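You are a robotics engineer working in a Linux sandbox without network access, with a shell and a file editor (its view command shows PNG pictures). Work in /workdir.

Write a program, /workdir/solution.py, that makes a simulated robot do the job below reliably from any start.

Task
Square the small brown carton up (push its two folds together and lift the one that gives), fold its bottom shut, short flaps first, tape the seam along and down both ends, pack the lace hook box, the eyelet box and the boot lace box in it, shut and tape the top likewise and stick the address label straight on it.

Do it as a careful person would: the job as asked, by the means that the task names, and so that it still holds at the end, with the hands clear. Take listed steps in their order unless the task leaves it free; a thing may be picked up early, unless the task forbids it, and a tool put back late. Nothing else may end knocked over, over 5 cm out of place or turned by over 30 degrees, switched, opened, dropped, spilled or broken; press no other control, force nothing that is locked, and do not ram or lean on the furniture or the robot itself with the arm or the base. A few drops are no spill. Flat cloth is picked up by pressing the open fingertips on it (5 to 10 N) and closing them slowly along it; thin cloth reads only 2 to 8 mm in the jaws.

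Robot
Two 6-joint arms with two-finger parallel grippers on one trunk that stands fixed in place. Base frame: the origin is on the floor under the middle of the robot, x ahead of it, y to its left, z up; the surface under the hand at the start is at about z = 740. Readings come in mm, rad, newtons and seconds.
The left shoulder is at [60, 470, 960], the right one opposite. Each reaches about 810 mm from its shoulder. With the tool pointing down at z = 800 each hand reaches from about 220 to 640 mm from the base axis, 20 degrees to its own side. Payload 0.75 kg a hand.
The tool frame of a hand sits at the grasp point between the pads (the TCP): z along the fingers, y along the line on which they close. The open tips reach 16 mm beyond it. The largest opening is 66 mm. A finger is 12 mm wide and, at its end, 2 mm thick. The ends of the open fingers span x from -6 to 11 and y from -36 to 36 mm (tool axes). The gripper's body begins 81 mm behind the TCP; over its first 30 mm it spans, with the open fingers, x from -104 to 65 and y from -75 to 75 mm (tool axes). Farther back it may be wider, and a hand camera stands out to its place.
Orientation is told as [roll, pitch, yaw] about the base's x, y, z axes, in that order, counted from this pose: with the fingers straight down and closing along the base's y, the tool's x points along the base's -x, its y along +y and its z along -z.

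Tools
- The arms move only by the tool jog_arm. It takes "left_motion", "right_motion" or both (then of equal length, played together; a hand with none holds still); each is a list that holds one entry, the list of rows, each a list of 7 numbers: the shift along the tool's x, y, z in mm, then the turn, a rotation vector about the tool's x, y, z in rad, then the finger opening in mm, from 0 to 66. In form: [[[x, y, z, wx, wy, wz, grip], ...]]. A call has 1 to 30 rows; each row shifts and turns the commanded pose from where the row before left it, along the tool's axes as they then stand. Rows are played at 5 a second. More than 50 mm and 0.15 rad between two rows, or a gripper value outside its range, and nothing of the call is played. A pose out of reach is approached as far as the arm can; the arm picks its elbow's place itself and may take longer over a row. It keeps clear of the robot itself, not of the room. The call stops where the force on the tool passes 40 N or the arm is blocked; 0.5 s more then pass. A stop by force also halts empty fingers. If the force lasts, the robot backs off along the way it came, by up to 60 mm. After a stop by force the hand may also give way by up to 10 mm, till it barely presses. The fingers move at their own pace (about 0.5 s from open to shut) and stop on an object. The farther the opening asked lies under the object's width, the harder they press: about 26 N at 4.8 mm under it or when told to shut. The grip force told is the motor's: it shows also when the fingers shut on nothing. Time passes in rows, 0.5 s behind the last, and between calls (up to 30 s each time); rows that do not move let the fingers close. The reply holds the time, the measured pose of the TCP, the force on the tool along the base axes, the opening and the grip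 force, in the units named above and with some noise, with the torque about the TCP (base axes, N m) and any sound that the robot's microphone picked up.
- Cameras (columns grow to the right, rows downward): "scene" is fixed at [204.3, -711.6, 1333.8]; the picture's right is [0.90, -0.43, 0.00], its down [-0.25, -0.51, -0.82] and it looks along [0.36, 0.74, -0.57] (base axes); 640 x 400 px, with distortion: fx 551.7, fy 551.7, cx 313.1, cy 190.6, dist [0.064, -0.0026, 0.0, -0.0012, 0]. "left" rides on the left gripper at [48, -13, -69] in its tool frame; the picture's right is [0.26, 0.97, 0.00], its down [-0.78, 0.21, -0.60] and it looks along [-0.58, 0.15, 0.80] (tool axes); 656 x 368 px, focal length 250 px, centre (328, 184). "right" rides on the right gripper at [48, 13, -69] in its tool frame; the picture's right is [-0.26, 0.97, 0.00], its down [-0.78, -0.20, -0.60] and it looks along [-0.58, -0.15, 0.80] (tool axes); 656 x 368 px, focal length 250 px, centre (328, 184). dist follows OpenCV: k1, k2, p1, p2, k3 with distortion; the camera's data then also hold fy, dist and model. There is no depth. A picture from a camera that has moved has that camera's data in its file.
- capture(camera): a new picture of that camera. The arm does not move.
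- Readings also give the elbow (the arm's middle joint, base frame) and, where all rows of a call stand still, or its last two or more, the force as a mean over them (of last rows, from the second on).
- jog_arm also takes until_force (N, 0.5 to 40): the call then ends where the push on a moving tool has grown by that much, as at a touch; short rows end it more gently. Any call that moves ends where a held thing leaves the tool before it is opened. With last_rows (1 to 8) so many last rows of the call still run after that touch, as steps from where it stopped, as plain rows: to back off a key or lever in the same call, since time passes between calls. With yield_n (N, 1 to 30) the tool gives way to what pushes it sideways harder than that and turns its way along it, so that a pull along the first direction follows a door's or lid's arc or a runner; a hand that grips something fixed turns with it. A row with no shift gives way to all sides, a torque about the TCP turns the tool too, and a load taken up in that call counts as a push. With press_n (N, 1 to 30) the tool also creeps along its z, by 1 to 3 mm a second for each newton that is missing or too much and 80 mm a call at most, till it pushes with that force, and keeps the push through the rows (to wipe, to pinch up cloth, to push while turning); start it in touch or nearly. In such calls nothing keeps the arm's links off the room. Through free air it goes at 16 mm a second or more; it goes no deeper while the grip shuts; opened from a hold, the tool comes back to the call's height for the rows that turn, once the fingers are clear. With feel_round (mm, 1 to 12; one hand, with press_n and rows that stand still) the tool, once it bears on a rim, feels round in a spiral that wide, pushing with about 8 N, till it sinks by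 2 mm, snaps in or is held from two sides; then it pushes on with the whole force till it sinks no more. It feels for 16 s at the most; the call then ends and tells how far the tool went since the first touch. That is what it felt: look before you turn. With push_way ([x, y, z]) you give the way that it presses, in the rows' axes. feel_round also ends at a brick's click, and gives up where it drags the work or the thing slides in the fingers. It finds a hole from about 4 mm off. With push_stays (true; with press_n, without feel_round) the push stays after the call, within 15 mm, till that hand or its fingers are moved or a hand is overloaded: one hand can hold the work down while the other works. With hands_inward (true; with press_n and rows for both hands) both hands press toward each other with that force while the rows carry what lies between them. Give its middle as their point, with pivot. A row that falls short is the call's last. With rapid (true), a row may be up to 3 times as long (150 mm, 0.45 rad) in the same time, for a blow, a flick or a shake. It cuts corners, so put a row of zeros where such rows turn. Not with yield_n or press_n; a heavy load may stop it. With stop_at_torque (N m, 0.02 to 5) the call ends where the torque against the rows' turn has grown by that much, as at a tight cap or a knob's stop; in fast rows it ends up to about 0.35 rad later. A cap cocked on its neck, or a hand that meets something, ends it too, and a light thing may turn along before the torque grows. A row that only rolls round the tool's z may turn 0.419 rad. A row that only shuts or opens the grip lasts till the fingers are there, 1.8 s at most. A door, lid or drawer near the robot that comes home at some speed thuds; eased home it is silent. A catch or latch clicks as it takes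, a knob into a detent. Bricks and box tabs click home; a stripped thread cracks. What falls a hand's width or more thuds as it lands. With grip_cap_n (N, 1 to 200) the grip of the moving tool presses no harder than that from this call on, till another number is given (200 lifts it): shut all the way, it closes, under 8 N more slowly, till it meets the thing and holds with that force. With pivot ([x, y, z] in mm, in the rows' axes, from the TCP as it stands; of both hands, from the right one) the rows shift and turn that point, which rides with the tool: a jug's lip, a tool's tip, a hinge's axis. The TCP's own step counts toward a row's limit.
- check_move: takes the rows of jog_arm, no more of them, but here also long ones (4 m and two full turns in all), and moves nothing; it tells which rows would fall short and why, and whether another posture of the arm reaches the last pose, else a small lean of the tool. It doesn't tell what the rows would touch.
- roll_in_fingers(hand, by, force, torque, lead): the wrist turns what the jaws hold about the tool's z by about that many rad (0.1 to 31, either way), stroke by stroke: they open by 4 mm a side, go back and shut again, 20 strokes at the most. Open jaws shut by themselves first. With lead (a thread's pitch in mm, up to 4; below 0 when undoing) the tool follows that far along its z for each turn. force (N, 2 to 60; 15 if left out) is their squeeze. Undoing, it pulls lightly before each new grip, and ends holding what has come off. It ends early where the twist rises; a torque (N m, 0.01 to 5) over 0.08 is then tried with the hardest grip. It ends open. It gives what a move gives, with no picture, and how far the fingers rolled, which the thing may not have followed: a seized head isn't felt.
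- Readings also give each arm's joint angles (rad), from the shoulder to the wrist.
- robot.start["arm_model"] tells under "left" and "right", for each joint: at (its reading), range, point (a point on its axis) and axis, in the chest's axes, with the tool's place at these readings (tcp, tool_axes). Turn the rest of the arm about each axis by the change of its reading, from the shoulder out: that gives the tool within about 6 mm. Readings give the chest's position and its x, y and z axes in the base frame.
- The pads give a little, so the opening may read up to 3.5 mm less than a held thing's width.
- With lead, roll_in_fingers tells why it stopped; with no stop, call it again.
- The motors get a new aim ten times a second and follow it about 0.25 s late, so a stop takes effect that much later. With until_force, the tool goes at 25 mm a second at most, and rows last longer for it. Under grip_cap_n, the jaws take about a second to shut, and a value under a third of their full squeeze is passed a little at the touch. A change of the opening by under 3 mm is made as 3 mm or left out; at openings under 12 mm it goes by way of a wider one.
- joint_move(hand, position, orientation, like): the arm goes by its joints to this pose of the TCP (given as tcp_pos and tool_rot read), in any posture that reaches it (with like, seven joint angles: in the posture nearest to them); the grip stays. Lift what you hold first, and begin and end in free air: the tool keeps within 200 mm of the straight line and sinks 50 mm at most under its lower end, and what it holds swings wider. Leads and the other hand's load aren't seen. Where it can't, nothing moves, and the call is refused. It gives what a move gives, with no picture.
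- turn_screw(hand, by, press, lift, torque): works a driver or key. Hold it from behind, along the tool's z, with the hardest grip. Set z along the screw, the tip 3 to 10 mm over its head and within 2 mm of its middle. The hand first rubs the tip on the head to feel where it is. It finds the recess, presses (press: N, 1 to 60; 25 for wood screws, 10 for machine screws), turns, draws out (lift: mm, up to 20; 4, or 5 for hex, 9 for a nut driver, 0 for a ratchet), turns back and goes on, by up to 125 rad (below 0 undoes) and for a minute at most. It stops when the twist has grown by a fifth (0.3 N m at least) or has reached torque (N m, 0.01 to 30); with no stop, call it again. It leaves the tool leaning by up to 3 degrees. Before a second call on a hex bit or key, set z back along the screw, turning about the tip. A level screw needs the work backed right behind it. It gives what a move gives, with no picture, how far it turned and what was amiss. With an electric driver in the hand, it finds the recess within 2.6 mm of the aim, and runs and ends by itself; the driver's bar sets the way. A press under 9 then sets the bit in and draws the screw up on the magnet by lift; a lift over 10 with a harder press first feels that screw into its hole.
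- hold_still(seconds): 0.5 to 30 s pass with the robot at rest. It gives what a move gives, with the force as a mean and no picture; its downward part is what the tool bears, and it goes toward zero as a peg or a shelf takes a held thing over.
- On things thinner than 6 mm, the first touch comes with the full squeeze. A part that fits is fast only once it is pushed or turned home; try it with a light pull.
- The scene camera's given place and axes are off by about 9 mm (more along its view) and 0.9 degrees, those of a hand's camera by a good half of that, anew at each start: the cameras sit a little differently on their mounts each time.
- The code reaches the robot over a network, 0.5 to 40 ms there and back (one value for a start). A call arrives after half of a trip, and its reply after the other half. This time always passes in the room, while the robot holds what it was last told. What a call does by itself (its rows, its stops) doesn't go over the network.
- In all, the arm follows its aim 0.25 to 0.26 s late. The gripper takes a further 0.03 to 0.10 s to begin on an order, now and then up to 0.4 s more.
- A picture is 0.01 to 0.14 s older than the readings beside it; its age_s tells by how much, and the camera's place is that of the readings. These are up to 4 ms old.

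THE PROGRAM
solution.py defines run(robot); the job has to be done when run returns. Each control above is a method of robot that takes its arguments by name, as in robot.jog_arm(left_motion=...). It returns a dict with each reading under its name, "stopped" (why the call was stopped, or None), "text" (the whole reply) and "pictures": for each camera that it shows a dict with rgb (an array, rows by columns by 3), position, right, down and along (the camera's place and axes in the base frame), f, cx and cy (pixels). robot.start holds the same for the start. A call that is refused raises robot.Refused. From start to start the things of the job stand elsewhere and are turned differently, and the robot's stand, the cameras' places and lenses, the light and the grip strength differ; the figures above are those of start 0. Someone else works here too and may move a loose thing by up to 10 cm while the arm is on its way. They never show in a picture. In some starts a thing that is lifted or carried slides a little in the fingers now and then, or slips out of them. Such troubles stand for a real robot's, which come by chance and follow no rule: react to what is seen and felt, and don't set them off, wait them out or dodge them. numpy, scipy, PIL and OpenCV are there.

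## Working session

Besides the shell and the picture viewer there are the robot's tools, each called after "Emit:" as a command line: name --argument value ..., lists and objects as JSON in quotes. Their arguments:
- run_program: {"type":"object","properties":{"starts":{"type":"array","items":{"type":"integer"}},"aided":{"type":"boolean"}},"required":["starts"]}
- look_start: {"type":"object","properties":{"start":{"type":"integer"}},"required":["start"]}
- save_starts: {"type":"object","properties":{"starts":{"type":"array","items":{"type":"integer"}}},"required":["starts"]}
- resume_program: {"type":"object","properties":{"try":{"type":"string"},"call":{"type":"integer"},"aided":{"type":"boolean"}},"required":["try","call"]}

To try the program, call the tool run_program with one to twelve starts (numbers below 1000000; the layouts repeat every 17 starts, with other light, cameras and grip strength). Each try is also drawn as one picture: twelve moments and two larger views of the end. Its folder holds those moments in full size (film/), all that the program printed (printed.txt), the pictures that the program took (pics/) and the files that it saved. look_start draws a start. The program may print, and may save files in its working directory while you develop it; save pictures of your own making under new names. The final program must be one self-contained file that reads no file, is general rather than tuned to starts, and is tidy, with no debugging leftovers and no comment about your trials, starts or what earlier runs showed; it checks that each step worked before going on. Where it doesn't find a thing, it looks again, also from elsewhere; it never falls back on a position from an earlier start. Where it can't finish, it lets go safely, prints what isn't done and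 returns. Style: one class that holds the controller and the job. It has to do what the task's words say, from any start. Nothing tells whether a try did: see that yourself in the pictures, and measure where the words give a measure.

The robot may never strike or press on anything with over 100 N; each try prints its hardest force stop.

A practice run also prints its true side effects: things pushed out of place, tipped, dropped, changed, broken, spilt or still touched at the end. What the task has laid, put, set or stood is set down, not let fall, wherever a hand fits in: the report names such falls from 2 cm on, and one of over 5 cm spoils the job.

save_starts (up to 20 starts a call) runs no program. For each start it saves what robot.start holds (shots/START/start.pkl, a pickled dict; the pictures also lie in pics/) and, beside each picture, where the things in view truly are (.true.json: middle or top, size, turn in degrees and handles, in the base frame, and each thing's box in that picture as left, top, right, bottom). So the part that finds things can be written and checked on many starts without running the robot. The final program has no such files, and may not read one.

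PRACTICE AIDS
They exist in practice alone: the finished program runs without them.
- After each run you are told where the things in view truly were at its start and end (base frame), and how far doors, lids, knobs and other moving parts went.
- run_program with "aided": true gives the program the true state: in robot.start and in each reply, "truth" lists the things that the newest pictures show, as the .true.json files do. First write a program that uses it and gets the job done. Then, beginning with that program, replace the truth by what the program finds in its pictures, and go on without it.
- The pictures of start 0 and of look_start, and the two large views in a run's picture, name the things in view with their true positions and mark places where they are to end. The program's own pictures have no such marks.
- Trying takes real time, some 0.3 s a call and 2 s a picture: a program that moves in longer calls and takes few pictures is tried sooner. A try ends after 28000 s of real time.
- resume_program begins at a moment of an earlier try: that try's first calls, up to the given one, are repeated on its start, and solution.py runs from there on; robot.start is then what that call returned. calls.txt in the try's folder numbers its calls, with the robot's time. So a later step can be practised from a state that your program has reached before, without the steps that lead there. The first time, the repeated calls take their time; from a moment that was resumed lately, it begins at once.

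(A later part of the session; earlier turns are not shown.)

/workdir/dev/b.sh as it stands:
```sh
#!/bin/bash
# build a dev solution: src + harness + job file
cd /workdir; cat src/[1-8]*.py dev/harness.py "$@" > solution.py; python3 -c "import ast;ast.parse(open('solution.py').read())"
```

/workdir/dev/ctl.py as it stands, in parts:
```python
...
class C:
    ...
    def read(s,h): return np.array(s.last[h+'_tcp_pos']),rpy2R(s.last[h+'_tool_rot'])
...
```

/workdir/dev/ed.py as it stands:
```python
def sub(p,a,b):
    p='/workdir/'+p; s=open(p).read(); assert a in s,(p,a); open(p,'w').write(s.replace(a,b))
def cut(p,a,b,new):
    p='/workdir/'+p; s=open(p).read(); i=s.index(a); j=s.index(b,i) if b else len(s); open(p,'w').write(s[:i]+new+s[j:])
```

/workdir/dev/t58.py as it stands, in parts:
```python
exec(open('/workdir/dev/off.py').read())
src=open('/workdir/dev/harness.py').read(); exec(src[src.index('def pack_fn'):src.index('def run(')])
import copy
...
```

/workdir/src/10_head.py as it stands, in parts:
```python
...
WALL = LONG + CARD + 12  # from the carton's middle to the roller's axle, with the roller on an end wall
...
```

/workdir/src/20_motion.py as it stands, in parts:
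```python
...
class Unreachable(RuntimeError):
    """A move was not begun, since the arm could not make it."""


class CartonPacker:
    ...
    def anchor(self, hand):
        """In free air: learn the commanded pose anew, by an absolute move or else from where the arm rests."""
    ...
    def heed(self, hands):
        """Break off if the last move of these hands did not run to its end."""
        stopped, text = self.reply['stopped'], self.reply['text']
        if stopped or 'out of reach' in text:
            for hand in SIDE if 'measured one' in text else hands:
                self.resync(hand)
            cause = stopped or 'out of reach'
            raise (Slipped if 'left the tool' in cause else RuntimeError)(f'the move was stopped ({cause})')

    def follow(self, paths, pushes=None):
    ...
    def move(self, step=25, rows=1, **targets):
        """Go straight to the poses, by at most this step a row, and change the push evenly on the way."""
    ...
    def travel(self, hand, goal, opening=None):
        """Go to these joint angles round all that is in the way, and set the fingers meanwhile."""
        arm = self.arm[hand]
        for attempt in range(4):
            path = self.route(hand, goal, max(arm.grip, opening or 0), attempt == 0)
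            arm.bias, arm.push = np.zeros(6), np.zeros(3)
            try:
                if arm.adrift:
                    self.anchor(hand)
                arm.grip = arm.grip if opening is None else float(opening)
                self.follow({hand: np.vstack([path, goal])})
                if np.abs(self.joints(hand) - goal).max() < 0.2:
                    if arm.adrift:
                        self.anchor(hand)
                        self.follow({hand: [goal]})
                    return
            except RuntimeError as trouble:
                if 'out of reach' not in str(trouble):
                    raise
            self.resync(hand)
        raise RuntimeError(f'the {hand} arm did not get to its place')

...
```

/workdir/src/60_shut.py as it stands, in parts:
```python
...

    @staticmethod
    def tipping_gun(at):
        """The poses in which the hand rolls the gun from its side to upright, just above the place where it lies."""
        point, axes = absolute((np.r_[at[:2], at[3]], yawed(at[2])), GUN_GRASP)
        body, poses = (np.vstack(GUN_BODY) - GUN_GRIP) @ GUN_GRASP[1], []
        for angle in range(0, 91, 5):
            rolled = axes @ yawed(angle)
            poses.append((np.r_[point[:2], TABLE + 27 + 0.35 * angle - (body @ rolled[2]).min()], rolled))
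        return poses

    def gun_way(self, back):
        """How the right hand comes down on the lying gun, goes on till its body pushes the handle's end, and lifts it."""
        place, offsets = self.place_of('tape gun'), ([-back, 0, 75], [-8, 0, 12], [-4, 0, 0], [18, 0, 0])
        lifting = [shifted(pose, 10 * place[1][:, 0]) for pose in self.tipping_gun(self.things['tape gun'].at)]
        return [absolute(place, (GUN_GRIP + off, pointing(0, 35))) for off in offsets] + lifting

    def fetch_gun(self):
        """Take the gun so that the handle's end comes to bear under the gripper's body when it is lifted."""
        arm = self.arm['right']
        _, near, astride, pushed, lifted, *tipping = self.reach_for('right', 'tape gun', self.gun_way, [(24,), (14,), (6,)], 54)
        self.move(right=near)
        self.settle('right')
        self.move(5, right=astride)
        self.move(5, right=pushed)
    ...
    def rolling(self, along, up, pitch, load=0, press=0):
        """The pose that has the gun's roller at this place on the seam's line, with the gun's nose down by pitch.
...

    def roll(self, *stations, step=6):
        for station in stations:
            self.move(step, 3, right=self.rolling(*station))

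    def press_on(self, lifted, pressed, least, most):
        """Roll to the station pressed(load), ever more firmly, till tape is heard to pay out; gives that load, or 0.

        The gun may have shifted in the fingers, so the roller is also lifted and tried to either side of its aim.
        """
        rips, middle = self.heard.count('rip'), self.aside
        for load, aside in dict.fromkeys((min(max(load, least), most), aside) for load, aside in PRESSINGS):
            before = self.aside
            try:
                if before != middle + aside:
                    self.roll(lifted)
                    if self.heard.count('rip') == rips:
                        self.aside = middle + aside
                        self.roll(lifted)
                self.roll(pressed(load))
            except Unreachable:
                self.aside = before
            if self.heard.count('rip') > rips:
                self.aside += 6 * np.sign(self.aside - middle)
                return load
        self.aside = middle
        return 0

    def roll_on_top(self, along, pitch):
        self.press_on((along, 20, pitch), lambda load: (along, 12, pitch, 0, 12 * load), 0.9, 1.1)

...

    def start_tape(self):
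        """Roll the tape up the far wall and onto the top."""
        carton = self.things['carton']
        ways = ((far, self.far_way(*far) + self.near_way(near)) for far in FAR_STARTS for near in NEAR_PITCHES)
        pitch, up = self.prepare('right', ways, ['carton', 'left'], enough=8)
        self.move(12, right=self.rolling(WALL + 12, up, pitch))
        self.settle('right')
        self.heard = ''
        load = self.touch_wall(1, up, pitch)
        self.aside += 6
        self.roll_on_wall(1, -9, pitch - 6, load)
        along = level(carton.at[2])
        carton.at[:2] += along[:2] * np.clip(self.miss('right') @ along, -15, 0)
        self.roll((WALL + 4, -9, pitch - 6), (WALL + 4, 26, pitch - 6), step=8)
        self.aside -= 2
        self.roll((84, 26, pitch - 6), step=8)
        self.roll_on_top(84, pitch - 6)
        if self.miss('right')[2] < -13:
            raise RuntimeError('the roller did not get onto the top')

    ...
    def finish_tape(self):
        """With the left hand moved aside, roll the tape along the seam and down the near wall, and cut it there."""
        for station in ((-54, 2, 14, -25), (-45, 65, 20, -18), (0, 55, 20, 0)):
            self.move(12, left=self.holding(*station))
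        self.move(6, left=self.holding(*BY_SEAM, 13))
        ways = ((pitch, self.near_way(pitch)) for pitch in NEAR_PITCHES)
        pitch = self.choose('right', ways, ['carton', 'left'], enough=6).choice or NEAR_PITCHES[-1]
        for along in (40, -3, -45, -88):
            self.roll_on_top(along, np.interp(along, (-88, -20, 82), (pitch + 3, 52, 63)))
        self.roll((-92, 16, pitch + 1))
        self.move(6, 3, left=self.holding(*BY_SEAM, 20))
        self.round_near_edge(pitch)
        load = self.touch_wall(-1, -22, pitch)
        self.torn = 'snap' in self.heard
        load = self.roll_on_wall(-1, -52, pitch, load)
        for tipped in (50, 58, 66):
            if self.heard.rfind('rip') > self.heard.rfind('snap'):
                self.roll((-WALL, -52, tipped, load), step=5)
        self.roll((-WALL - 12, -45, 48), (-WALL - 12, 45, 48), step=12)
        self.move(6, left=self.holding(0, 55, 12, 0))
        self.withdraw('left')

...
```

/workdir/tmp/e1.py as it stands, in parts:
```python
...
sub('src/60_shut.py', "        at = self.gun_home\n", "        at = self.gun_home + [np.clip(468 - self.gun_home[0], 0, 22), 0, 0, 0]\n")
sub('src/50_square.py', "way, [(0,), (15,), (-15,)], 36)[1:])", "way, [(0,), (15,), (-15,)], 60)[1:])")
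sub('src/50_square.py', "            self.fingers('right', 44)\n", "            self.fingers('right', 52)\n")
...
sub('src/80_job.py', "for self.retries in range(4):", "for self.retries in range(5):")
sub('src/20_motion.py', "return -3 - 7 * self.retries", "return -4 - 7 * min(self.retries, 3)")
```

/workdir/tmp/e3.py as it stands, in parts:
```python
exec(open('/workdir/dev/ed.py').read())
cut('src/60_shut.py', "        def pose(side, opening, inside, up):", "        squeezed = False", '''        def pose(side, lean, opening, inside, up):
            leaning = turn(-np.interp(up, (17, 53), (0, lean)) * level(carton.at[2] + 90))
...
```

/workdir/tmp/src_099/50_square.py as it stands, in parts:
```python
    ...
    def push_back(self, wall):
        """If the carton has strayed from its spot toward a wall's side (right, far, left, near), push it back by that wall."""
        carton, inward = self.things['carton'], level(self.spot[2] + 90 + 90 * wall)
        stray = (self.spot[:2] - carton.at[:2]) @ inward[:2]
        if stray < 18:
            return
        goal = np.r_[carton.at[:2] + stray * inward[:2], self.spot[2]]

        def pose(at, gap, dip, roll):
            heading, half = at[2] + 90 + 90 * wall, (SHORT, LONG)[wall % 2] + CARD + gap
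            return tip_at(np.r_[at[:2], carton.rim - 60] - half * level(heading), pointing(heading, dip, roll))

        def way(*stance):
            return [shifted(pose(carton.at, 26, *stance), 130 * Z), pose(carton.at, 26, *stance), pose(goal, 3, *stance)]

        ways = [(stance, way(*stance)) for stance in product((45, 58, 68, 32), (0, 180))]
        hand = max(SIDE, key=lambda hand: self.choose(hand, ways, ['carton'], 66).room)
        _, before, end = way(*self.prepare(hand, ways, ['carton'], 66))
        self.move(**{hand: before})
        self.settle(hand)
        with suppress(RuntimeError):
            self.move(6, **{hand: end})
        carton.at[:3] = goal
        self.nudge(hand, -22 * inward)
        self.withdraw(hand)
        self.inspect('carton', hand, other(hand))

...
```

```bash
cd /workdir; python3 - <<'E'
exec(open('/workdir/dev/ed.py').read())
sub('src/20_motion.py','''"""A move was not begun, since the arm could not make it."""''','''"""The arm could not make a move."""''')
sub('src/20_motion.py',"""            cause = stopped or 'out of reach'
            raise (Slipped if 'left the tool' in cause else RuntimeError)(f'the move was stopped ({cause})')
""","""            if not stopped:
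                raise Unreachable('the move fell short')
            raise (Slipped if 'left the tool' in stopped else RuntimeError)(f'the move was stopped ({stopped})')
""")
sub('src/20_motion.py',"""            try:
                if arm.adrift:
                    self.anchor(hand)
                arm.grip""","""            with suppress(Unreachable):
                if arm.adrift:
                    self.anchor(hand)
                arm.grip""")
sub('src/20_motion.py',"""            except RuntimeError as trouble:
                if 'out of reach' not in str(trouble):
                    raise
""","")
cut('src/60_shut.py',"    def roll(self, *stations","    def press_on","""    def roll_to(self, along, up, pitch, *push, step=6):
        \"\"\"Take the roller to a station; if the arm cannot reach that, then with the gun tipped a little more or less.\"\"\"
        for change in (0, 2, -2, 4, -4, 6):
            with suppress(Unreachable):
                return self.move(step, 3, right=self.rolling(along, up, pitch + change, *push))
        raise Unreachable('the gun cannot be brought to its place')

""")
cut('src/60_shut.py',"    def roll_on_top(self","    def start_tape","""    @staticmethod
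    def on_wall(end, up, pitch, load=0):
        \"\"\"A station on the far (1) or near (-1) wall; a firm push makes the gun sink, so it then starts higher.\"\"\"
        return end * WALL, max(up, np.interp(load * end, (0.6, 1.1), (-55, -34))), pitch, -end * load

    def roll_on_top(self, along, pitch):
        self.press_on((along, 20, pitch), lambda load: (along, 12, pitch, 0, 12 * load), 0.9, 1.1)

    def roll_on_wall(self, end, up, pitch, least):
        \"\"\"Roll to this height on a wall; gives the load under which the tape stuck.\"\"\"
        load = self.press_on(self.on_wall(end, up, pitch), partial(self.on_wall, end, up, pitch), least, 1.5)
        if not load:
            raise RuntimeError('the tape did not stick')
        return load

    def touch_wall(self, end, up, pitch):
        \"\"\"Stick the tape to a wall; gives a load under which it goes on sticking.\"\"\"
        load = max(self.roll_on_wall(end, up, pitch, 0.45) + 0.15, 0.9)
        with suppress(Unreachable):
            self.roll_to(*self.on_wall(end, up, pitch, load))
        return load

""")
import re
p='/workdir/src/60_shut.py'; s=open(p).read()
s=s.replace("self.roll(lifted)","self.roll_to(*lifted)").replace("self.roll(pressed(load))","self.roll_to(*pressed(load))")
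s=s.replace("        self.roll((WALL + 4, -9, pitch - 6), (WALL + 4, 26, pitch - 6), step=8)\n","        for up in (-9, 26):\n            self.roll_to(WALL + 4, up, pitch - 6, step=8)\n")
s=s.replace("        self.roll((-WALL - 12, -45, 48), (-WALL - 12, 45, 48), step=12)\n","        for up in (-45, 45):\n            self.roll_to(-WALL - 12, up, 48, step=12)\n")
s=re.sub(r"self\.roll\(\((.*)\)(, step=\d+)?\)\n",lambda m:f"self.roll_to({m[1]}{m[2] or ''})\n",s)
open(p,'w').write(s)
sub('dev/harness.py',"'roll', ","'roll_to', ")
sub('src/50_square.py',"if stray < 18:","if stray < (12 if wall == 3 else 18):")
E
grep -n "self.roll" src/60_shut.py; time dev/mall.sh
```

```text
203:        return [self.rolling(*station)[:2] for station in stations]
209:        return [self.rolling(*station)[:2] for station in stations]
215:                return self.move(step, 3, right=self.rolling(along, up, pitch + change, *push))
228:                    self.roll_to(*lifted)
231:                        self.roll_to(*lifted)
232:                self.roll_to(*pressed(load))
258:        load = max(self.roll_on_wall(end, up, pitch, 0.45) + 0.15, 0.9)
260:            self.roll_to(*self.on_wall(end, up, pitch, load))
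268:        self.move(12, right=self.rolling(WALL + 12, up, pitch))
273:        self.roll_on_wall(1, -9, pitch - 6, load)
277:            self.roll_to(WALL + 4, up, pitch - 6, step=8)
279:        self.roll_to(84, 26, pitch - 6, step=8)
280:        self.roll_on_top(84, pitch - 6)
288:            self.roll_to(-WALL - 8, 14, pitch)
290:            self.roll_to(-WALL - 8, -6, pitch)
292:                return self.roll_to(-WALL - 6, -20, pitch)
293:            self.roll_to(-WALL - 8, 12, pitch)
305:            self.roll_on_top(along, np.interp(along, (-88, -20, 82), (pitch + 3, 52, 63)))
306:        self.roll_to(-92, 16, pitch + 1)
311:        load = self.roll_on_wall(-1, -52, pitch, load)
314:                self.roll_to(-WALL, -52, tipped, load, step=5)
316:            self.roll_to(-WALL - 12, up, 48, step=12)
0 ok drag[-45. -27.] B[10. 30.  4.] U[ 389. -150.   25.] T[0. 0. 0.] P[300.   0.   0. 740.] P[300.   0.   0. 740.] P[300.   0.   0. 740.] 1144s cpu14
1 ok drag[-12.   3.] B[10.  0.  0.] U[ 399. -180.   25.] T[0. 0. 0.] P[300.   0.   0. 740.] P[300.   0.   0. 740.] P[300.   0.   0. 740.] 1136s cpu11
2 ok drag[ -7. -18.] B[ 10. -10.   0.] U[ 379. -190.   25.] T[0. 0. 0.] P[300.   0.   0. 740.] P[300.   0.   0. 740.] P[300.   0.   0. 740.] 1131s cpu13
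3 ok drag[-25.  37.] B[ 10. -10.   0.] U[ 379. -190.   25.] T[0. 0. 0.] P[300.   0.   0. 740.] P[300.   0.   0. 740.] P[300.   0.   0. 740.] 1210s cpu11
4 ok drag[-11.   1.] B[ 10. -10.   0.] U[ 379. -230.   25.] T[0. 0. 0.] P[300.   0.   0. 749.] P[300.   0.   0. 749.] 1204s cpu27
5 ok drag[-0. -1.] B[ 10. -10.   0.] U[ 389. -210.   25.] T[0. 0. 0.] P[327.  33.   4. 779.] P[327.  33.   4. 779.] 1077s cpu11
6 ok drag[-6. 27.] B[ 10. -10.   0.] U[ 379. -190.   25.] T[0. 0. 0.] P[300.   0.   0. 740.] P[300.   0.   0. 740.] P[300.   0.   0. 740.] 1164s cpu11
7 ok drag[-10. -30.] B[10.  0.  0.] U[ 399. -180.   25.] T[0. 0. 0.] P[300.   0.   0. 740.] P[300.   0.   0. 740.] P[300.   0.   0. 740.] 1222s cpu14
8 ok drag[ 0. -1.] B[ 10. -10.   0.] U[ 399. -190.   25.] T[0. 0. 0.] P[300.   0.   0. 740.] P[300.   0.   0. 740.] P[300.   0.   0. 740.] 1181s cpu10
9 ok drag[-18.  20.] B[ 10. -10.   0.] U[ 379. -190.   25.] T[0. 0. 0.] P[300.   0.   0. 740.] P[300.   0.   0. 740.] P[300.   0.   0. 740.] 1195s cpu13
10 ok drag[ 20. -17.] B[ 10. -10.   0.] turn_over:r5(tape gun#12/s30@3/40) U[ 379. -210.   25.] T[0. 0. 0.] P[327.  26.  -1. 779.] P[327.  26.  -1. 779.] 1113s cpu24
11 ok drag[-3.  9.] B[20. 20.  4.] turn_over:r2(tape gun#12/s27@39/40) U[ 389. -160.   25.] T[0. 0. 0.] P[300.   0.   0. 740.] P[300.   0.   0. 740.] P[300.   0.   0. 740.] 1190s cpu37
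12 ok drag[-38. -11.] B[ 10. -10.   0.] U[ 379. -190.   25.] T[0. 0. 0.] P[393.  49.   0. 779.] P[393.  49.   0. 779.] P[360.  40.   0. 749.] 1133s cpu11
13 ok drag[-10. -33.] B[10.  0.  0.] U[ 399. -180.   25.] T[0. 0. 0.] P[300.   0.   0. 740.] P[345.  80.   1. 779.] P[300.  80.   0. 749.] 1137s cpu14
14 ok drag[-0. -1.] B[ 10. -10.   0.] U[ 369. -220.   25.] T[0. 0. 0.] P[300.  20.   0. 749.] P[300.  20.   0. 749.] 1155s cpu21
15 ok drag[-52.  53.] B[ 10. -10.   0.] U[ 379. -190.   25.] T[0. 0. 0.] P[320.   0.   0. 740.] P[320.   0.   0. 740.] P[320.  20.   0. 740.] 1216s cpu12
16 ok drag[-52.  21.] B[ 10. -20.   0.] U[ 369. -200.   25.] T[ 30. -20.  -8.] P[376.  51.  13. 781.] P[360. -20.   0. 749.] 1121s cpu18
real	2m28.454s
user	4m26.697s
sys	0m3.107s
```

```bash
cd /workdir; rm -rf tmp/src_100; cp -r src tmp/src_100; dev/b.sh dev/j3.py; cat tmp/stop; df -h /workdir | tail -1
```

```text
none
/dev/vda        252G  7.7G   74G  10% /
```

Emit:
run_program --starts '[211,212,213,214,215,216,217,218,219,220,221,222]' --aided true

```text
start 211: the program ran to its end; ended at 1431 s after 684 calls; force stops 9, the hardest at 51 N; side effects: lace box is still touched; picture: runs/100_start211/film.png
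truly, at the start (base frame, mm): small brown carton middle [440.0, -61.0, 742.0], turned -93.0 degrees; lace hook box middle [322.0, 318.0, 766.0], turned -87.0 degrees; small brown carton inside top [395.0, -58.0, 813.0], turned -93.0 degrees; eyelet box middle [327.0, 231.0, 765.0], turned -87.0 degrees; boot lace box middle [331.0, 148.0, 764.0], turned -87.0 degrees; address label middle [522.0, 282.0, 815.0], turned -90.0 degrees; label feeder middle [548.0, 282.0, 777.0], turned -90.0 degrees; goods board middle [327.0, 233.0, 744.0], turned -87.0 degrees; small brown carton front bottom flap middle [353.0, -56.0, 742.0], turned to 0.0 degrees (shut 90.0, open 0.0); small brown carton left bottom flap middle [359.0, -26.0, 748.0], turned to 0.0 degrees (shut 90.0, open 0.0); small brown carton back bottom flap middle [346.0, -196.0, 751.0], turned to 0.0 degrees (shut 90.0, open 0.0); small brown carton left wall middle [441.0, -31.0, 748.0], turned to 2.0 degrees (shut 90.0, open 0.0); small brown carton back wall middle [432.0, -200.0, 751.0], turned to 178.0 degrees (shut 90.0, open 0.0); small brown carton right bottom flap middle [348.0, -226.0, 744.0], turned to -0.0 degrees (shut 90.0, open 0.0); small brown carton right wall middle [430.0, -231.0, 744.0], turned to 2.0 degrees (shut 90.0, open 0.0); small brown carton left top flap middle [524.0, -35.0, 748.0], turned to 0.0 degrees (shut 90.0, open 0.0)
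truly, at the end (base frame, mm): small brown carton middle [247.0, -146.0, 792.0], turned 75.0 degrees; lace hook box middle [292.0, -196.0, 765.0], turned 76.0 degrees; small brown carton inside top [317.0, -164.0, 748.0], turned 75.0 degrees; eyelet box middle [306.0, -124.0, 763.0], turned 76.0 degrees; boot lace box middle [292.0, -724.0, 1143.0], turned -136.0 degrees; address label middle [522.0, 282.0, 815.0], turned -90.0 degrees; orange t-shirt middle [457.0, -797.0, 784.0], its own corners (two of the hem, then the upper outer ends) [[551.0, -789.0, 744.0], [446.0, -817.0, 742.0], [537.0, -668.0, 752.0], [526.0, -857.0, 741.0]], the middle of its top edge [346.0, -765.0, 744.0], 12% lying open; label feeder middle [548.0, 282.0, 777.0], turned -90.0 degrees; edge fence middle [543.0, 652.0, 769.0], turned -180.0 degrees; goods board middle [327.0, 233.0, 744.0], turned -87.0 degrees
truly, parts that move: small brown carton front bottom flap turns from 90 (shut) to 0 (open) degrees: 0 at the start, 0 to 90.4 on the way, 90 at the end; small brown carton left bottom flap turns from 90 (shut) to 0 (open) degrees: 0 at the start, 0 to 152.8 on the way, 89.7 at the end; small brown carton back bottom flap turns from 90 (shut) to 0 (open) degrees: 0 at the start, -12.4 to 90.5 on the way, 90 at the end; small brown carton left wall turns from 90 (shut) to 0 (open) degrees: 2 at the start, 2 to 135 on the way, 87.3 at the end; small brown carton back wall turns from 90 (shut) to 0 (open) degrees: 178 at the start, 45 to 178 on the way, 92.7 at the end; small brown carton right bottom flap turns from 90 (shut) to 0 (open) degrees: -0 at the start, -0 to 152.9 on the way, 89.7 at the end; small brown carton right wall turns from 90 (shut) to 0 (open) degrees: 2 at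 the start, 2 to 135 on the way, 87.3 at the end; small brown carton left top flap turns from 90 (shut) to 0 (open) degrees: 0 at the start, -0.2 to 0 on the way, -0.2 at the end
Trouble in turn: there is no free place for the carton.
Trouble in pack2: the move was stopped (stopped in row 3 (right hand): the force on the tool passed its limit at 48 N (the readings are from after the stop); the commanded pose is now the measured one).
Trouble in pack2: 'boot lace box'.
Trouble in pack2: 'boot lace box'.
Trouble in pack2: 'boot lace box'.
Trouble in pack2: 'boot lace box'.

start 212: the program ran to its end; ended at 1961 s after 957 calls; force stops 0; side effects: none; picture: runs/100_start212/film.png
truly, at the start (base frame, mm): small brown carton middle [395.0, -104.0, 742.0], turned -88.0 degrees; lace hook box middle [332.0, 330.0, 766.0], turned -94.0 degrees; small brown carton inside top [350.0, -105.0, 813.0], turned -88.0 degrees; eyelet box middle [327.0, 243.0, 765.0], turned -94.0 degrees; boot lace box middle [322.0, 160.0, 764.0], turned -94.0 degrees; address label middle [477.0, 167.0, 815.0], turned -108.0 degrees; goods board middle [327.0, 245.0, 744.0], turned -94.0 degrees; label feeder middle [502.0, 159.0, 777.0], turned -108.0 degrees; small brown carton left bottom flap middle [311.0, -77.0, 748.0], turned to 0.0 degrees (shut 90.0, open 0.0); small brown carton front bottom flap middle [308.0, -107.0, 742.0], turned to 0.0 degrees (shut 90.0, open 0.0); small brown carton left wall middle [394.0, -74.0, 748.0], turned to 2.0 degrees (shut 90.0, open 0.0); small brown carton back bottom flap middle [313.0, -247.0, 751.0], turned to 0.0 degrees (shut 90.0, open 0.0); small brown carton back wall middle [399.0, -244.0, 751.0], turned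 to 178.0 degrees (shut 90.0, open 0.0); small brown carton left top flap middle [476.0, -71.0, 748.0], turned to 0.0 degrees (shut 90.0, open 0.0); small brown carton right bottom flap middle [318.0, -277.0, 744.0], turned to -0.0 degrees (shut 90.0, open 0.0); small brown carton front top flap middle [481.0, -101.0, 742.0], turned to 0.0 degrees (shut 90.0, open 0.0)
truly, at the end (base frame, mm): small brown carton middle [318.0, -144.0, 792.0], turned 46.0 degrees; address label middle [367.0, -189.0, 845.0], turned 136.0 degrees; orange t-shirt middle [456.0, -848.0, 783.0], its own corners (two of the hem, then the upper outer ends) [[550.0, -839.0, 744.0], [446.0, -867.0, 742.0], [536.0, -718.0, 752.0], [525.0, -907.0, 741.0]], the middle of its top edge [346.0, -815.0, 744.0], 12% lying open; edge fence middle [543.0, 602.0, 769.0], turned -180.0 degrees; striker plate middle [543.0, 664.0, 765.0], turned -180.0 degrees; goods board middle [327.0, 245.0, 744.0], turned -94.0 degrees
truly, parts that move: small brown carton left bottom flap turns from 90 (shut) to 0 (open) degrees: 0 at the start, 0 to 154.1 on the way, 89.7 at the end; small brown carton front bottom flap turns from 90 (shut) to 0 (open) degrees: 0 at the start, 0 to 90.4 on the way, 90.1 at the end; small brown carton left wall turns from 90 (shut) to 0 (open) degrees: 2 at the start, 2 to 135 on the way, 87.7 at the end; small brown carton back bottom flap turns from 90 (shut) to 0 (open) degrees: 0 at the start, -15.1 to 90.4 on the way, 90 at the end; small brown carton back wall turns from 90 (shut) to 0 (open) degrees: 178 at the start, 45 to 178 on the way, 92.3 at the end; small brown carton left top flap turns from 90 (shut) to 0 (open) degrees: 0 at the start, 0 to 142.6 on the way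, 90 at the end; small brown carton right bottom flap turns from 90 (shut) to 0 (open) degrees: -0 at the start, -0 to 151.4 on the way, 89.7 at the end; small brown carton front top flap turns from 90 (shut) to 0 (open) degrees: 0 at the start, -0.5 to 90.4 on the way, 90.4 at the end
Trouble in pack1: the move was stopped (stopped in row 5 (right hand): the held thing left the tool; the commanded pose is now the measured one).
Trouble in pack1: the fingers missed the eyelet box.
Trouble in crease2: the fingers missed the short flap.

start 213: the program ran to its end; ended at 1850 s after 966 calls; force stops 0; side effects: none; picture: runs/100_start213/film.png
truly, at the start (base frame, mm): small brown carton middle [448.0, -231.0, 742.0], turned -125.0 degrees; lace hook box middle [329.0, 137.0, 766.0], turned 91.0 degrees; small brown carton inside top [411.0, -205.0, 813.0], turned -125.0 degrees; eyelet box middle [327.0, 224.0, 765.0], turned 91.0 degrees; boot lace box middle [324.0, 308.0, 764.0], turned 91.0 degrees; address label middle [521.0, 169.0, 815.0], turned -110.0 degrees; small brown carton left wall middle [465.0, -206.0, 748.0], turned to 2.0 degrees (shut 90.0, open 0.0); small brown carton left bottom flap middle [397.0, -159.0, 748.0], turned to 0.0 degrees (shut 90.0, open 0.0); small brown carton front bottom flap middle [377.0, -182.0, 742.0], turned to 0.0 degrees (shut 90.0, open 0.0); small brown carton left top flap middle [533.0, -253.0, 748.0], turned to 0.0 degrees (shut 90.0, open 0.0); small brown carton front top flap middle [518.0, -280.0, 742.0], turned to 0.0 degrees (shut 90.0, open 0.0); small brown carton back wall middle [368.0, -346.0, 751.0], turned to 178.0 degrees (shut 90.0, open 0.0); goods board middle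 [327.0, 222.0, 744.0], turned 91.0 degrees; small brown carton back bottom flap middle [297.0, -296.0, 751.0], turned to 0.0 degrees (shut 90.0, open 0.0); label feeder middle [545.0, 160.0, 777.0], turned -110.0 degrees; small brown carton back top flap middle [438.0, -395.0, 751.0], turned to 0.0 degrees (shut 90.0, open 0.0)
truly, at the end (base frame, mm): small brown carton middle [317.0, -161.0, 792.0], turned 50.0 degrees; address label middle [366.0, -202.0, 845.0], turned 139.0 degrees; orange t-shirt middle [456.0, -898.0, 784.0], its own corners (two of the hem, then the upper outer ends) [[550.0, -889.0, 744.0], [446.0, -917.0, 742.0], [537.0, -769.0, 752.0], [525.0, -957.0, 741.0]], the middle of its top edge [346.0, -865.0, 744.0], 12% lying open; plate board middle [543.0, 618.0, 750.0], turned -90.0 degrees; goods board middle [327.0, 222.0, 744.0], turned 91.0 degrees
truly, parts that move: small brown carton left wall turns from 90 (shut) to 0 (open) degrees: 2 at the start, 2 to 135 on the way, 88.3 at the end; small brown carton left bottom flap turns from 90 (shut) to 0 (open) degrees: 0 at the start, 0 to 155.5 on the way, 89.7 at the end; small brown carton front bottom flap turns from 90 (shut) to 0 (open) degrees: 0 at the start, 0 to 90.9 on the way, 90 at the end; small brown carton left top flap turns from 90 (shut) to 0 (open) degrees: 0 at the start, 0 to 154.6 on the way, 94.5 at the end; small brown carton front top flap turns from 90 (shut) to 0 (open) degrees: 0 at the start, -6 to 91.1 on the way, 90.5 at the end; small brown carton back wall turns from 90 (shut) to 0 (open) degrees: 178 at the start, 45 to 178 on the way, 91.7 at the end; small brown carton back bottom flap turns from 90 (shut) to 0 (open) degrees: 0 at the start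, -7.7 to 90.7 on the way, 90 at the end; small brown carton back top flap turns from 90 (shut) to 0 (open) degrees: 0 at the start, -2 to 90.7 on the way, 89.6 at the end
Trouble in square: there is no room for the left hand.
Trouble in tape2: the tape did not stick.

start 214: the program ran to its end; ended at 1187 s after 585 calls; force stops 0; side effects: none; picture: runs/100_start214/film.png
truly, at the start (base frame, mm): small brown carton middle [380.0, -165.0, 742.0], turned -114.0 degrees; lace hook box middle [329.0, 197.0, 766.0], turned -91.0 degrees; small brown carton inside top [340.0, -146.0, 813.0], turned -114.0 degrees; eyelet box middle [328.0, 110.0, 765.0], turned -91.0 degrees; boot lace box middle [327.0, 26.0, 764.0], turned -91.0 degrees; address label middle [464.0, 196.0, 815.0], turned -79.0 degrees; goods board middle [328.0, 112.0, 744.0], turned -91.0 degrees; small brown carton back wall middle [324.0, -292.0, 751.0], turned to 178.0 degrees (shut 90.0, open 0.0); small brown carton back top flap middle [403.0, -327.0, 751.0], turned to 0.0 degrees (shut 90.0, open 0.0); small brown carton left wall middle [393.0, -137.0, 748.0], turned to 2.0 degrees (shut 90.0, open 0.0); label feeder middle [490.0, 201.0, 777.0], turned -79.0 degrees; small brown carton front top flap middle [459.0, -200.0, 742.0], turned to 0.0 degrees (shut 90.0, open 0.0); small brown carton left top flap middle [468.0, -170.0, 748.0], turned to 0.0 degrees (shut 90.0, open 0.0); small brown carton right wall middle [311.0, -320.0, 744.0], turned to 2.0 degrees (shut 90.0, open 0.0); small brown carton back bottom flap middle [245.0, -257.0, 751.0], turned to 0.0 degrees (shut 90.0, open 0.0); small brown carton right top flap middle [387.0, -353.0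, 744.0], turned to -0.0 degrees (shut 90.0, open 0.0)
truly, at the end (base frame, mm): small brown carton middle [339.0, -133.0, 861.0], turned -146.0 degrees; lace hook box middle [329.0, 197.0, 766.0], turned -91.0 degrees; small brown carton inside top [379.0, -192.0, 906.0], turned -146.0 degrees; eyelet box middle [328.0, 110.0, 765.0], turned -91.0 degrees; boot lace box middle [328.0, 36.0, 764.0], turned -90.0 degrees; address label middle [464.0, 196.0, 815.0], turned -79.0 degrees; orange t-shirt middle [406.0, -848.0, 784.0], its own corners (two of the hem, then the upper outer ends) [[500.0, -839.0, 744.0], [396.0, -867.0, 742.0], [487.0, -719.0, 752.0], [475.0, -907.0, 741.0]], the middle of its top edge [296.0, -815.0, 744.0], 12% lying open; edge fence middle [493.0, 602.0, 769.0], turned -180.0 degrees; striker plate middle [493.0, 664.0, 765.0], turned -180.0 degrees; red tape gun middle [546.0, -800.0, 789.0], turned 99.0 degrees; plate board middle [493.0, 668.0, 750.0], turned -90.0 degrees; label feeder middle [490.0, 201.0, 777.0], turned -79.0 degrees
truly, parts that move: small brown carton back wall turns from 90 (shut) to 0 (open) degrees: 178 at the start, 45 to 178 on the way, 92.1 at the end; small brown carton back top flap turns from 90 (shut) to 0 (open) degrees: 0 at the start, -0.3 to 3.5 on the way, -0.1 at the end; small brown carton left wall turns from 90 (shut) to 0 (open) degrees: 2 at the start, 2 to 135 on the way, 87.9 at the end; small brown carton front top flap turns from 90 (shut) to 0 (open) degrees: 0 at the start, -1.9 to 1.9 on the way, 1.7 at the end; small brown carton left top flap turns from 90 (shut) to 0 (open) degrees: 0 at the start, 0 to 0 on the way, -0 at the end; small brown carton right wall turns from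 90 (shut) to 0 (open) degrees: 2 at the start, 2 to 135 on the way, 87.9 at the end; small brown carton back bottom flap turns from 90 (shut) to 0 (open) degrees: 0 at the start, -17.7 to 90.5 on the way, 90.3 at the end; small brown carton right top flap turns from 90 (shut) to 0 (open) degrees: -0 at the start, -0 to -0 on the way, 0 at the end
Trouble in tape1: the move was stopped (stopped in row 16 (right hand): the held thing left the tool; the commanded pose is now the measured one).
Trouble in tape1: the tape gun was not found.
Trouble in tape1: the tape gun was not found.
Trouble in tape1: the tape gun was not found.
Trouble in tape1: the tape gun was not found.

start 215: the program ran to its end; ended at 1540 s after 785 calls; force stops 0; side effects: none; picture: runs/100_start215/film.png
truly, at the start (base frame, mm): small brown carton middle [418.0, -100.0, 742.0], turned -90.0 degrees; lace hook box middle [369.0, 117.0, 766.0], turned 87.0 degrees; small brown carton inside top [373.0, -100.0, 813.0], turned -90.0 degrees; eyelet box middle [374.0, 204.0, 765.0], turned 86.0 degrees; boot lace box middle [379.0, 288.0, 764.0], turned 86.0 degrees; address label middle [522.0, 220.0, 815.0], turned -90.0 degrees; small brown carton left bottom flap middle [336.0, -70.0, 748.0], turned to 0.0 degrees (shut 90.0, open 0.0); small brown carton front bottom flap middle [332.0, -100.0, 742.0], turned to 0.0 degrees (shut 90.0, open 0.0); small brown carton left wall middle [418.0, -70.0, 748.0], turned to 2.0 degrees (shut 90.0, open 0.0); small brown carton back bottom flap middle [332.0, -240.0, 751.0], turned to 0.0 degrees (shut 90.0, open 0.0); small brown carton left top flap middle [500.0, -70.0, 748.0], turned to 0.0 degrees (shut 90.0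, open 0.0); goods board middle [374.0, 202.0, 744.0], turned 87.0 degrees; small brown carton back wall middle [418.0, -240.0, 751.0], turned to 178.0 degrees (shut 90.0, open 0.0); small brown carton front top flap middle [504.0, -100.0, 742.0], turned to 0.0 degrees (shut 90.0, open 0.0); small brown carton back top flap middle [504.0, -240.0, 751.0], turned to 0.0 degrees (shut 90.0, open 0.0); label feeder middle [548.0, 220.0, 777.0], turned -90.0 degrees
truly, at the end (base frame, mm): small brown carton middle [317.0, -155.0, 792.0], turned 51.0 degrees; address label middle [367.0, -193.0, 845.0], turned 142.0 degrees; small brown carton back top flap middle [403.0, -220.0, 843.0], turned to 90.3 degrees (shut 90.0, open 0.0); red tape gun middle [492.0, -439.0, 769.0], turned -8.0 degrees; small brown carton front top flap middle [345.0, -177.0, 843.0], turned to 90.5 degrees (shut 90.0, open 0.0); small brown carton right top flap middle [416.0, -148.0, 838.0], turned to 91.6 degrees (shut 90.0, open 0.0)
truly, parts that move: small brown carton left bottom flap turns from 90 (shut) to 0 (open) degrees: 0 at the start, 0 to 153.8 on the way, 89.9 at the end; small brown carton front bottom flap turns from 90 (shut) to 0 (open) degrees: 0 at the start, 0 to 90.6 on the way, 90 at the end; small brown carton left wall turns from 90 (shut) to 0 (open) degrees: 2 at the start, 2 to 135 on the way, 88.4 at the end; small brown carton back bottom flap turns from 90 (shut) to 0 (open) degrees: 0 at the start, -18.6 to 90.6 on the way, 90 at the end; small brown carton left top flap turns from 90 (shut) to 0 (open) degrees: 0 at the start, 0 to 154.8 on the way, 93.3 at the end; small brown carton back wall turns from 90 (shut) to 0 (open) degrees: 178 at the start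, 45 to 178 on the way, 91.6 at the end; small brown carton front top flap turns from 90 (shut) to 0 (open) degrees: 0 at the start, -3.6 to 90.6 on the way, 90.5 at the end; small brown carton back top flap turns from 90 (shut) to 0 (open) degrees: 0 at the start, -1.5 to 90.5 on the way, 90.3 at the end

start 216: the program ran to its end; ended at 1574 s after 786 calls; force stops 0; side effects: none; picture: runs/100_start216/film.png
truly, at the start (base frame, mm): small brown carton middle [468.0, -200.0, 742.0], turned -90.0 degrees; lace hook box middle [393.0, 220.0, 766.0], turned -90.0 degrees; small brown carton inside top [423.0, -200.0, 813.0], turned -90.0 degrees; eyelet box middle [393.0, 133.0, 765.0], turned -90.0 degrees; boot lace box middle [393.0, 49.0, 764.0], turned -90.0 degrees; address label middle [572.0, 120.0, 815.0], turned -90.0 degrees; small brown carton left bottom flap middle [386.0, -170.0, 748.0], turned to 0.0 degrees (shut 90.0, open 0.0); goods board middle [393.0, 135.0, 744.0], turned -90.0 degrees; small brown carton front bottom flap middle [382.0, -200.0, 742.0], turned to 0.0 degrees (shut 90.0, open 0.0); small brown carton left wall middle [468.0, -170.0, 748.0], turned to 2.0 degrees (shut 90.0, open 0.0); small brown carton back bottom flap middle [382.0, -340.0, 751.0], turned to 0.0 degrees (shut 90.0, open 0.0); small brown carton back wall middle [468.0, -340.0, 751.0], turned to 178.0 degrees (shut 90.0, open 0.0); small brown carton left top flap middle [550.0, -170.0, 748.0], turned to 0.0 degrees (shut 90.0, open 0.0); small brown carton front top flap middle [554.0, -200.0, 742.0], turned to 0.0 degrees (shut 90.0, open 0.0); label feeder middle [598.0, 120.0, 777.0], turned -90.0 degrees; small brown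 carton back top flap middle [554.0, -340.0, 751.0], turned to 0.0 degrees (shut 90.0, open 0.0)
truly, at the end (base frame, mm): small brown carton middle [304.0, -151.0, 792.0], turned 44.0 degrees; address label middle [363.0, -183.0, 845.0], turned 134.0 degrees; small brown carton back top flap middle [383.0, -225.0, 843.0], turned to 90.3 degrees (shut 90.0, open 0.0); small brown carton left wall middle [283.0, -272.0, 792.0], turned to 87.7 degrees (shut 90.0, open 0.0); red tape gun middle [501.0, -533.0, 769.0], turned -3.0 degrees; small brown carton front top flap middle [328.0, -177.0, 843.0], turned to 90.4 degrees (shut 90.0, open 0.0); small brown carton right top flap middle [404.0, -155.0, 838.0], turned to 91.8 degrees (shut 90.0, open 0.0)
truly, parts that move: small brown carton left bottom flap turns from 90 (shut) to 0 (open) degrees: 0 at the start, 0 to 153.4 on the way, 89.9 at the end; small brown carton front bottom flap turns from 90 (shut) to 0 (open) degrees: 0 at the start, 0 to 90.4 on the way, 90.2 at the end; small brown carton left wall turns from 90 (shut) to 0 (open) degrees: 2 at the start, 2 to 135 on the way, 87.7 at the end; small brown carton back bottom flap turns from 90 (shut) to 0 (open) degrees: 0 at the start, -7 to 90.5 on the way, 90 at the end; small brown carton back wall turns from 90 (shut) to 0 (open) degrees: 178 at the start, 45 to 178 on the way, 92.3 at the end; small brown carton left top flap turns from 90 (shut) to 0 (open) degrees: 0 at the start, 0 to 142.6 on the way, 90.7 at the end; small brown carton front top flap turns from 90 (shut) to 0 (open) degrees: 0 at the start, -3.2 to 90.4 on the way, 90.4 at the end; small brown carton back top flap turns from 90 (shut) to 0 (open) degrees: 0 at the start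, -1.9 to 90.5 on the way, 90.3 at the end

start 217: the program ran to its end; ended at 2394 s after 1266 calls; force stops 0; side effects: none; picture: runs/100_start217/film.png
truly, at the start (base frame, mm): small brown carton middle [395.0, -118.0, 742.0], turned -76.0 degrees; lace hook box middle [342.0, 251.0, 766.0], turned -89.0 degrees; small brown carton inside top [352.0, -129.0, 813.0], turned -76.0 degrees; eyelet box middle [344.0, 164.0, 765.0], turned -89.0 degrees; boot lace box middle [345.0, 80.0, 764.0], turned -89.0 degrees; address label middle [472.0, 234.0, 815.0], turned -94.0 degrees; small brown carton left bottom flap middle [307.0, -109.0, 748.0], turned to 0.0 degrees (shut 90.0, open 0.0); small brown carton front bottom flap middle [311.0, -139.0, 742.0], turned to 0.0 degrees (shut 90.0, open 0.0); small brown carton left wall middle [387.0, -89.0, 748.0], turned to 2.0 degrees (shut 90.0, open 0.0); goods board middle [344.0, 166.0, 744.0], turned -89.0 degrees; small brown carton back bottom flap middle [345.0, -275.0, 751.0], turned to 0.0 degrees (shut 90.0, open 0.0); small brown carton left top flap middle [467.0, -69.0, 748.0], turned to 0.0 degrees (shut 90.0, open 0.0); small brown carton back wall middle [429.0, -254.0, 751.0], turned to 178.0 degrees (shut 90.0, open 0.0); small brown carton right bottom flap middle [356.0, -303.0, 744.0], turned to -0.0 degrees (shut 90.0, open 0.0); small brown carton front top flap middle [479.0, -97.0, 742.0], turned to 0.0 degrees (shut 90.0, open 0.0); label feeder middle [498.0, 232.0, 777.0], turned -94.0 degrees
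truly, at the end (base frame, mm): small brown carton middle [306.0, -150.0, 792.0], turned 51.0 degrees; address label middle [360.0, -189.0, 845.0], turned 141.0 degrees; orange t-shirt middle [456.0, -848.0, 784.0], its own corners (two of the hem, then the upper outer ends) [[550.0, -839.0, 744.0], [446.0, -867.0, 742.0], [537.0, -719.0, 752.0], [525.0, -907.0, 741.0]], the middle of its top edge [346.0, -815.0, 744.0], 12% lying open; edge fence middle [543.0, 602.0, 769.0], turned -180.0 degrees; label feeder middle [498.0, 232.0, 777.0], turned -94.0 degrees; striker plate middle [543.0, 664.0, 765.0], turned -180.0 degrees
truly, parts that move: small brown carton left bottom flap turns from 90 (shut) to 0 (open) degrees: 0 at the start, 0 to 155 on the way, 89.9 at the end; small brown carton front bottom flap turns from 90 (shut) to 0 (open) degrees: 0 at the start, 0 to 90.5 on the way, 90 at the end; small brown carton left wall turns from 90 (shut) to 0 (open) degrees: 2 at the start, 2 to 135 on the way, 87.5 at the end; small brown carton back bottom flap turns from 90 (shut) to 0 (open) degrees: 0 at the start, -19.9 to 90.6 on the way, 90 at the end; small brown carton left top flap turns from 90 (shut) to 0 (open) degrees: 0 at the start, 0 to 153.4 on the way, 93 at the end; small brown carton back wall turns from 90 (shut) to 0 (open) degrees: 178 at the start, 45 to 178 on the way, 92.5 at the end; small brown carton right bottom flap turns from 90 (shut) to 0 (open) degrees: -0 at the start, -0 to 153.6 on the way, 89.7 at the end; small brown carton front top flap turns from 90 (shut) to 0 (open) degrees: 0 at the start, -1.6 to 90.6 on the way, 90.4 at the end
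Trouble in pack0: the move was stopped (stopped in row 6 (right hand): the held thing left the tool; the commanded pose is now the measured one).
Trouble in tape2: the tape does not run along the seam and down both ends in one piece.
Trouble in tape2: the tape did not stick.

start 218: the program ran to its end; ended at 1510 s after 739 calls; force stops 0; side effects: none; picture: runs/100_start218/film.png
truly, at the start (base frame, mm): small brown carton middle [426.0, -173.0, 742.0], turned -108.0 degrees; lace hook box middle [329.0, 21.0, 766.0], turned 91.0 degrees; small brown carton inside top [383.0, -159.0, 813.0], turned -108.0 degrees; eyelet box middle [328.0, 108.0, 765.0], turned 91.0 degrees; boot lace box middle [327.0, 192.0, 764.0], turned 91.0 degrees; address label middle [522.0, 158.0, 815.0], turned -82.0 degrees; goods board middle [328.0, 106.0, 744.0], turned 91.0 degrees; small brown carton left bottom flap middle [357.0, -119.0, 748.0], turned to 0.0 degrees (shut 90.0, open 0.0); small brown carton front bottom flap middle [344.0, -147.0, 742.0], turned to 0.0 degrees (shut 90.0, open 0.0); small brown carton left wall middle [435.0, -144.0, 748.0], turned to 2.0 degrees (shut 90.0, open 0.0); small brown carton back bottom flap middle [301.0, -280.0, 751.0], turned to 0.0 degrees (shut 90.0, open 0.0); label feeder middle [548.0, 162.0, 777.0], turned -82.0 degrees; small brown carton back wall middle [383.0, -306.0, 751.0], turned to 178.0 degrees (shut 90.0, open 0.0); small brown carton right bottom flap middle [295.0, -310.0, 744.0], turned to -0.0 degrees (shut 90.0, open 0.0); small brown carton left top flap middle [513.0, -170.0, 748.0], turned to 0.0 degrees (shut 90.0, open 0.0); small brown carton right wall middle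 [373.0, -335.0, 744.0], turned to 2.0 degrees (shut 90.0, open 0.0)
truly, at the end (base frame, mm): address label middle [364.0, -193.0, 845.0], turned 138.0 degrees; orange t-shirt middle [456.0, -848.0, 784.0], its own corners (two of the hem, then the upper outer ends) [[550.0, -839.0, 744.0], [446.0, -867.0, 742.0], [537.0, -719.0, 752.0], [525.0, -907.0, 741.0]], the middle of its top edge [346.0, -815.0, 744.0], 12% lying open; edge fence middle [543.0, 602.0, 769.0], turned -180.0 degrees; striker plate middle [543.0, 664.0, 765.0], turned -180.0 degrees
truly, parts that move: small brown carton left bottom flap turns from 90 (shut) to 0 (open) degrees: 0 at the start, 0 to 152.6 on the way, 89.9 at the end; small brown carton front bottom flap turns from 90 (shut) to 0 (open) degrees: 0 at the start, 0 to 90.4 on the way, 90 at the end; small brown carton left wall turns from 90 (shut) to 0 (open) degrees: 2 at the start, 2 to 135 on the way, 87.2 at the end; small brown carton back bottom flap turns from 90 (shut) to 0 (open) degrees: 0 at the start, -6.9 to 90.4 on the way, 90 at the end; small brown carton back wall turns from 90 (shut) to 0 (open) degrees: 178 at the start, 45 to 178 on the way, 92.8 at the end; small brown carton right bottom flap turns from 90 (shut) to 0 (open) degrees: -0 at the start, -0 to 152.8 on the way, 89.7 at the end; small brown carton left top flap turns from 90 (shut) to 0 (open) degrees: 0 at the start, 0 to 153.8 on the way, 90 at the end; small brown carton right wall turns from 90 (shut) to 0 (open) degrees: 2 at the start, 2 to 135 on the way, 87.2 at the end

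start 219: the program ran to its end; ended at 1645 s after 816 calls; force stops 0; side effects: none; picture: runs/100_start219/film.png
truly, at the start (base frame, mm): small brown carton middle [452.0, -219.0, 742.0], turned -62.0 degrees; lace hook box middle [380.0, 314.0, 766.0], turned -87.0 degrees; small brown carton inside top [413.0, -239.0, 813.0], turned -62.0 degrees; eyelet box middle [385.0, 227.0, 765.0], turned -87.0 degrees; boot lace box middle [389.0, 144.0, 764.0], turned -87.0 degrees; address label middle [533.0, 72.0, 815.0], turned -79.0 degrees; small brown carton left bottom flap middle [365.0, -230.0, 748.0], turned to 0.0 degrees (shut 90.0, open 0.0); small brown carton left wall middle [438.0, -192.0, 748.0], turned to 2.0 degrees (shut 90.0, open 0.0); small brown carton front bottom flap middle [376.0, -259.0, 742.0], turned to 0.0 degrees (shut 90.0, open 0.0); small brown carton left top flap middle [511.0, -154.0, 748.0], turned to 0.0 degrees (shut 90.0, open 0.0); small brown carton front top flap middle [529.0, -179.0, 742.0], turned to 0.0 degrees (shut 90.0, open 0.0); small brown carton back bottom flap middle [440.0, -383.0, 751.0], turned to 0.0 degrees (shut 90.0, open 0.0); small brown carton back wall middle [517.0, -343.0, 751.0], turned to 178.0 degrees (shut 90.0, open 0.0); small brown carton back top flap middle [593.0, -303.0, 751.0], turned to 0.0 degrees (shut 90.0, open 0.0); goods board middle [385.0, 229.0, 744.0], turned -87.0 degrees; label feeder middle [558.0, 77.0, 777.0], turned -79.0 degrees
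truly, at the end (base frame, mm): small brown carton middle [301.0, -146.0, 792.0], turned 49.0 degrees; address label middle [364.0, -188.0, 845.0], turned -42.0 degrees; edge fence middle [543.0, 552.0, 769.0], turned -180.0 degrees; striker plate middle [543.0, 614.0, 765.0], turned -180.0 degrees; orange t-shirt middle [456.0, -898.0, 784.0], its own corners (two of the hem, then the upper outer ends) [[550.0, -889.0, 744.0], [446.0, -917.0, 742.0], [537.0, -769.0, 752.0], [525.0, -957.0, 741.0]], the middle of its top edge [346.0, -865.0, 744.0], 12% lying open; plate board middle [543.0, 618.0, 750.0], turned -90.0 degrees; red tape gun middle [473.0, -554.0, 769.0], turned -22.0 degrees; goods board middle [385.0, 229.0, 744.0], turned -87.0 degrees
truly, parts that move: small brown carton left bottom flap turns from 90 (shut) to 0 (open) degrees: 0 at the start, 0 to 152.1 on the way, 89.8 at the end; small brown carton left wall turns from 90 (shut) to 0 (open) degrees: 2 at the start, 2 to 135 on the way, 87.5 at the end; small brown carton front bottom flap turns from 90 (shut) to 0 (open) degrees: 0 at the start, 0 to 90.4 on the way, 90 at the end; small brown carton left top flap turns from 90 (shut) to 0 (open) degrees: 0 at the start, 0 to 142.8 on the way, 90 at the end; small brown carton front top flap turns from 90 (shut) to 0 (open) degrees: 0 at the start, -1.1 to 90.4 on the way, 90.3 at the end; small brown carton back bottom flap turns from 90 (shut) to 0 (open) degrees: 0 at the start, -17.1 to 90.5 on the way, 90 at the end; small brown carton back wall turns from 90 (shut) to 0 (open) degrees: 178 at the start, 45 to 178 on the way, 92.5 at the end; small brown carton back top flap turns from 90 (shut) to 0 (open) degrees: 0 at the start,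 -2.2 to 90.4 on the way, 90.2 at the end
Trouble in tape2: the move was stopped (stopped in row 9 (right hand): the held thing left the tool; the commanded pose is now the measured one).

start 220: the program ran to its end; ended at 1705 s after 827 calls; force stops 0; side effects: none; picture: runs/100_start220/film.png
truly, at the start (base frame, mm): small brown carton middle [407.0, -247.0, 742.0], turned -100.0 degrees; lace hook box middle [366.0, 99.0, 766.0], turned -77.0 degrees; small brown carton inside top [363.0, -239.0, 813.0], turned -100.0 degrees; eyelet box middle [385.0, 14.0, 765.0], turned -77.0 degrees; boot lace box middle [404.0, -68.0, 764.0], turned -77.0 degrees; address label middle [534.0, 87.0, 815.0], turned -91.0 degrees; small brown carton back wall middle [382.0, -384.0, 751.0], turned to 178.0 degrees (shut 90.0, open 0.0); small brown carton back top flap middle [467.0, -400.0, 751.0], turned to 0.0 degrees (shut 90.0, open 0.0); goods board middle [385.0, 16.0, 744.0], turned -77.0 degrees; small brown carton right wall middle [376.0, -414.0, 744.0], turned to 2.0 degrees (shut 90.0, open 0.0); small brown carton back bottom flap middle [297.0, -369.0, 751.0], turned to 0.0 degrees (shut 90.0, open 0.0); small brown carton front top flap middle [492.0, -262.0, 742.0], turned to 0.0 degrees (shut 90.0, open 0.0); small brown carton left wall middle [412.0, -217.0, 748.0], turned to 2.0 degrees (shut 90.0, open 0.0); small brown carton left top flap middle [493.0, -232.0, 748.0], turned to 0.0 degrees (shut 90.0, open 0.0); small brown carton front bottom flap middle [322.0, -231.0, 742.0], turned to 0.0 degrees (shut 90.0, open 0.0); small brown carton left bottom flap middle [331.0, -202.0, 748.0], turned to 0.0 degrees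 (shut 90.0, open 0.0)
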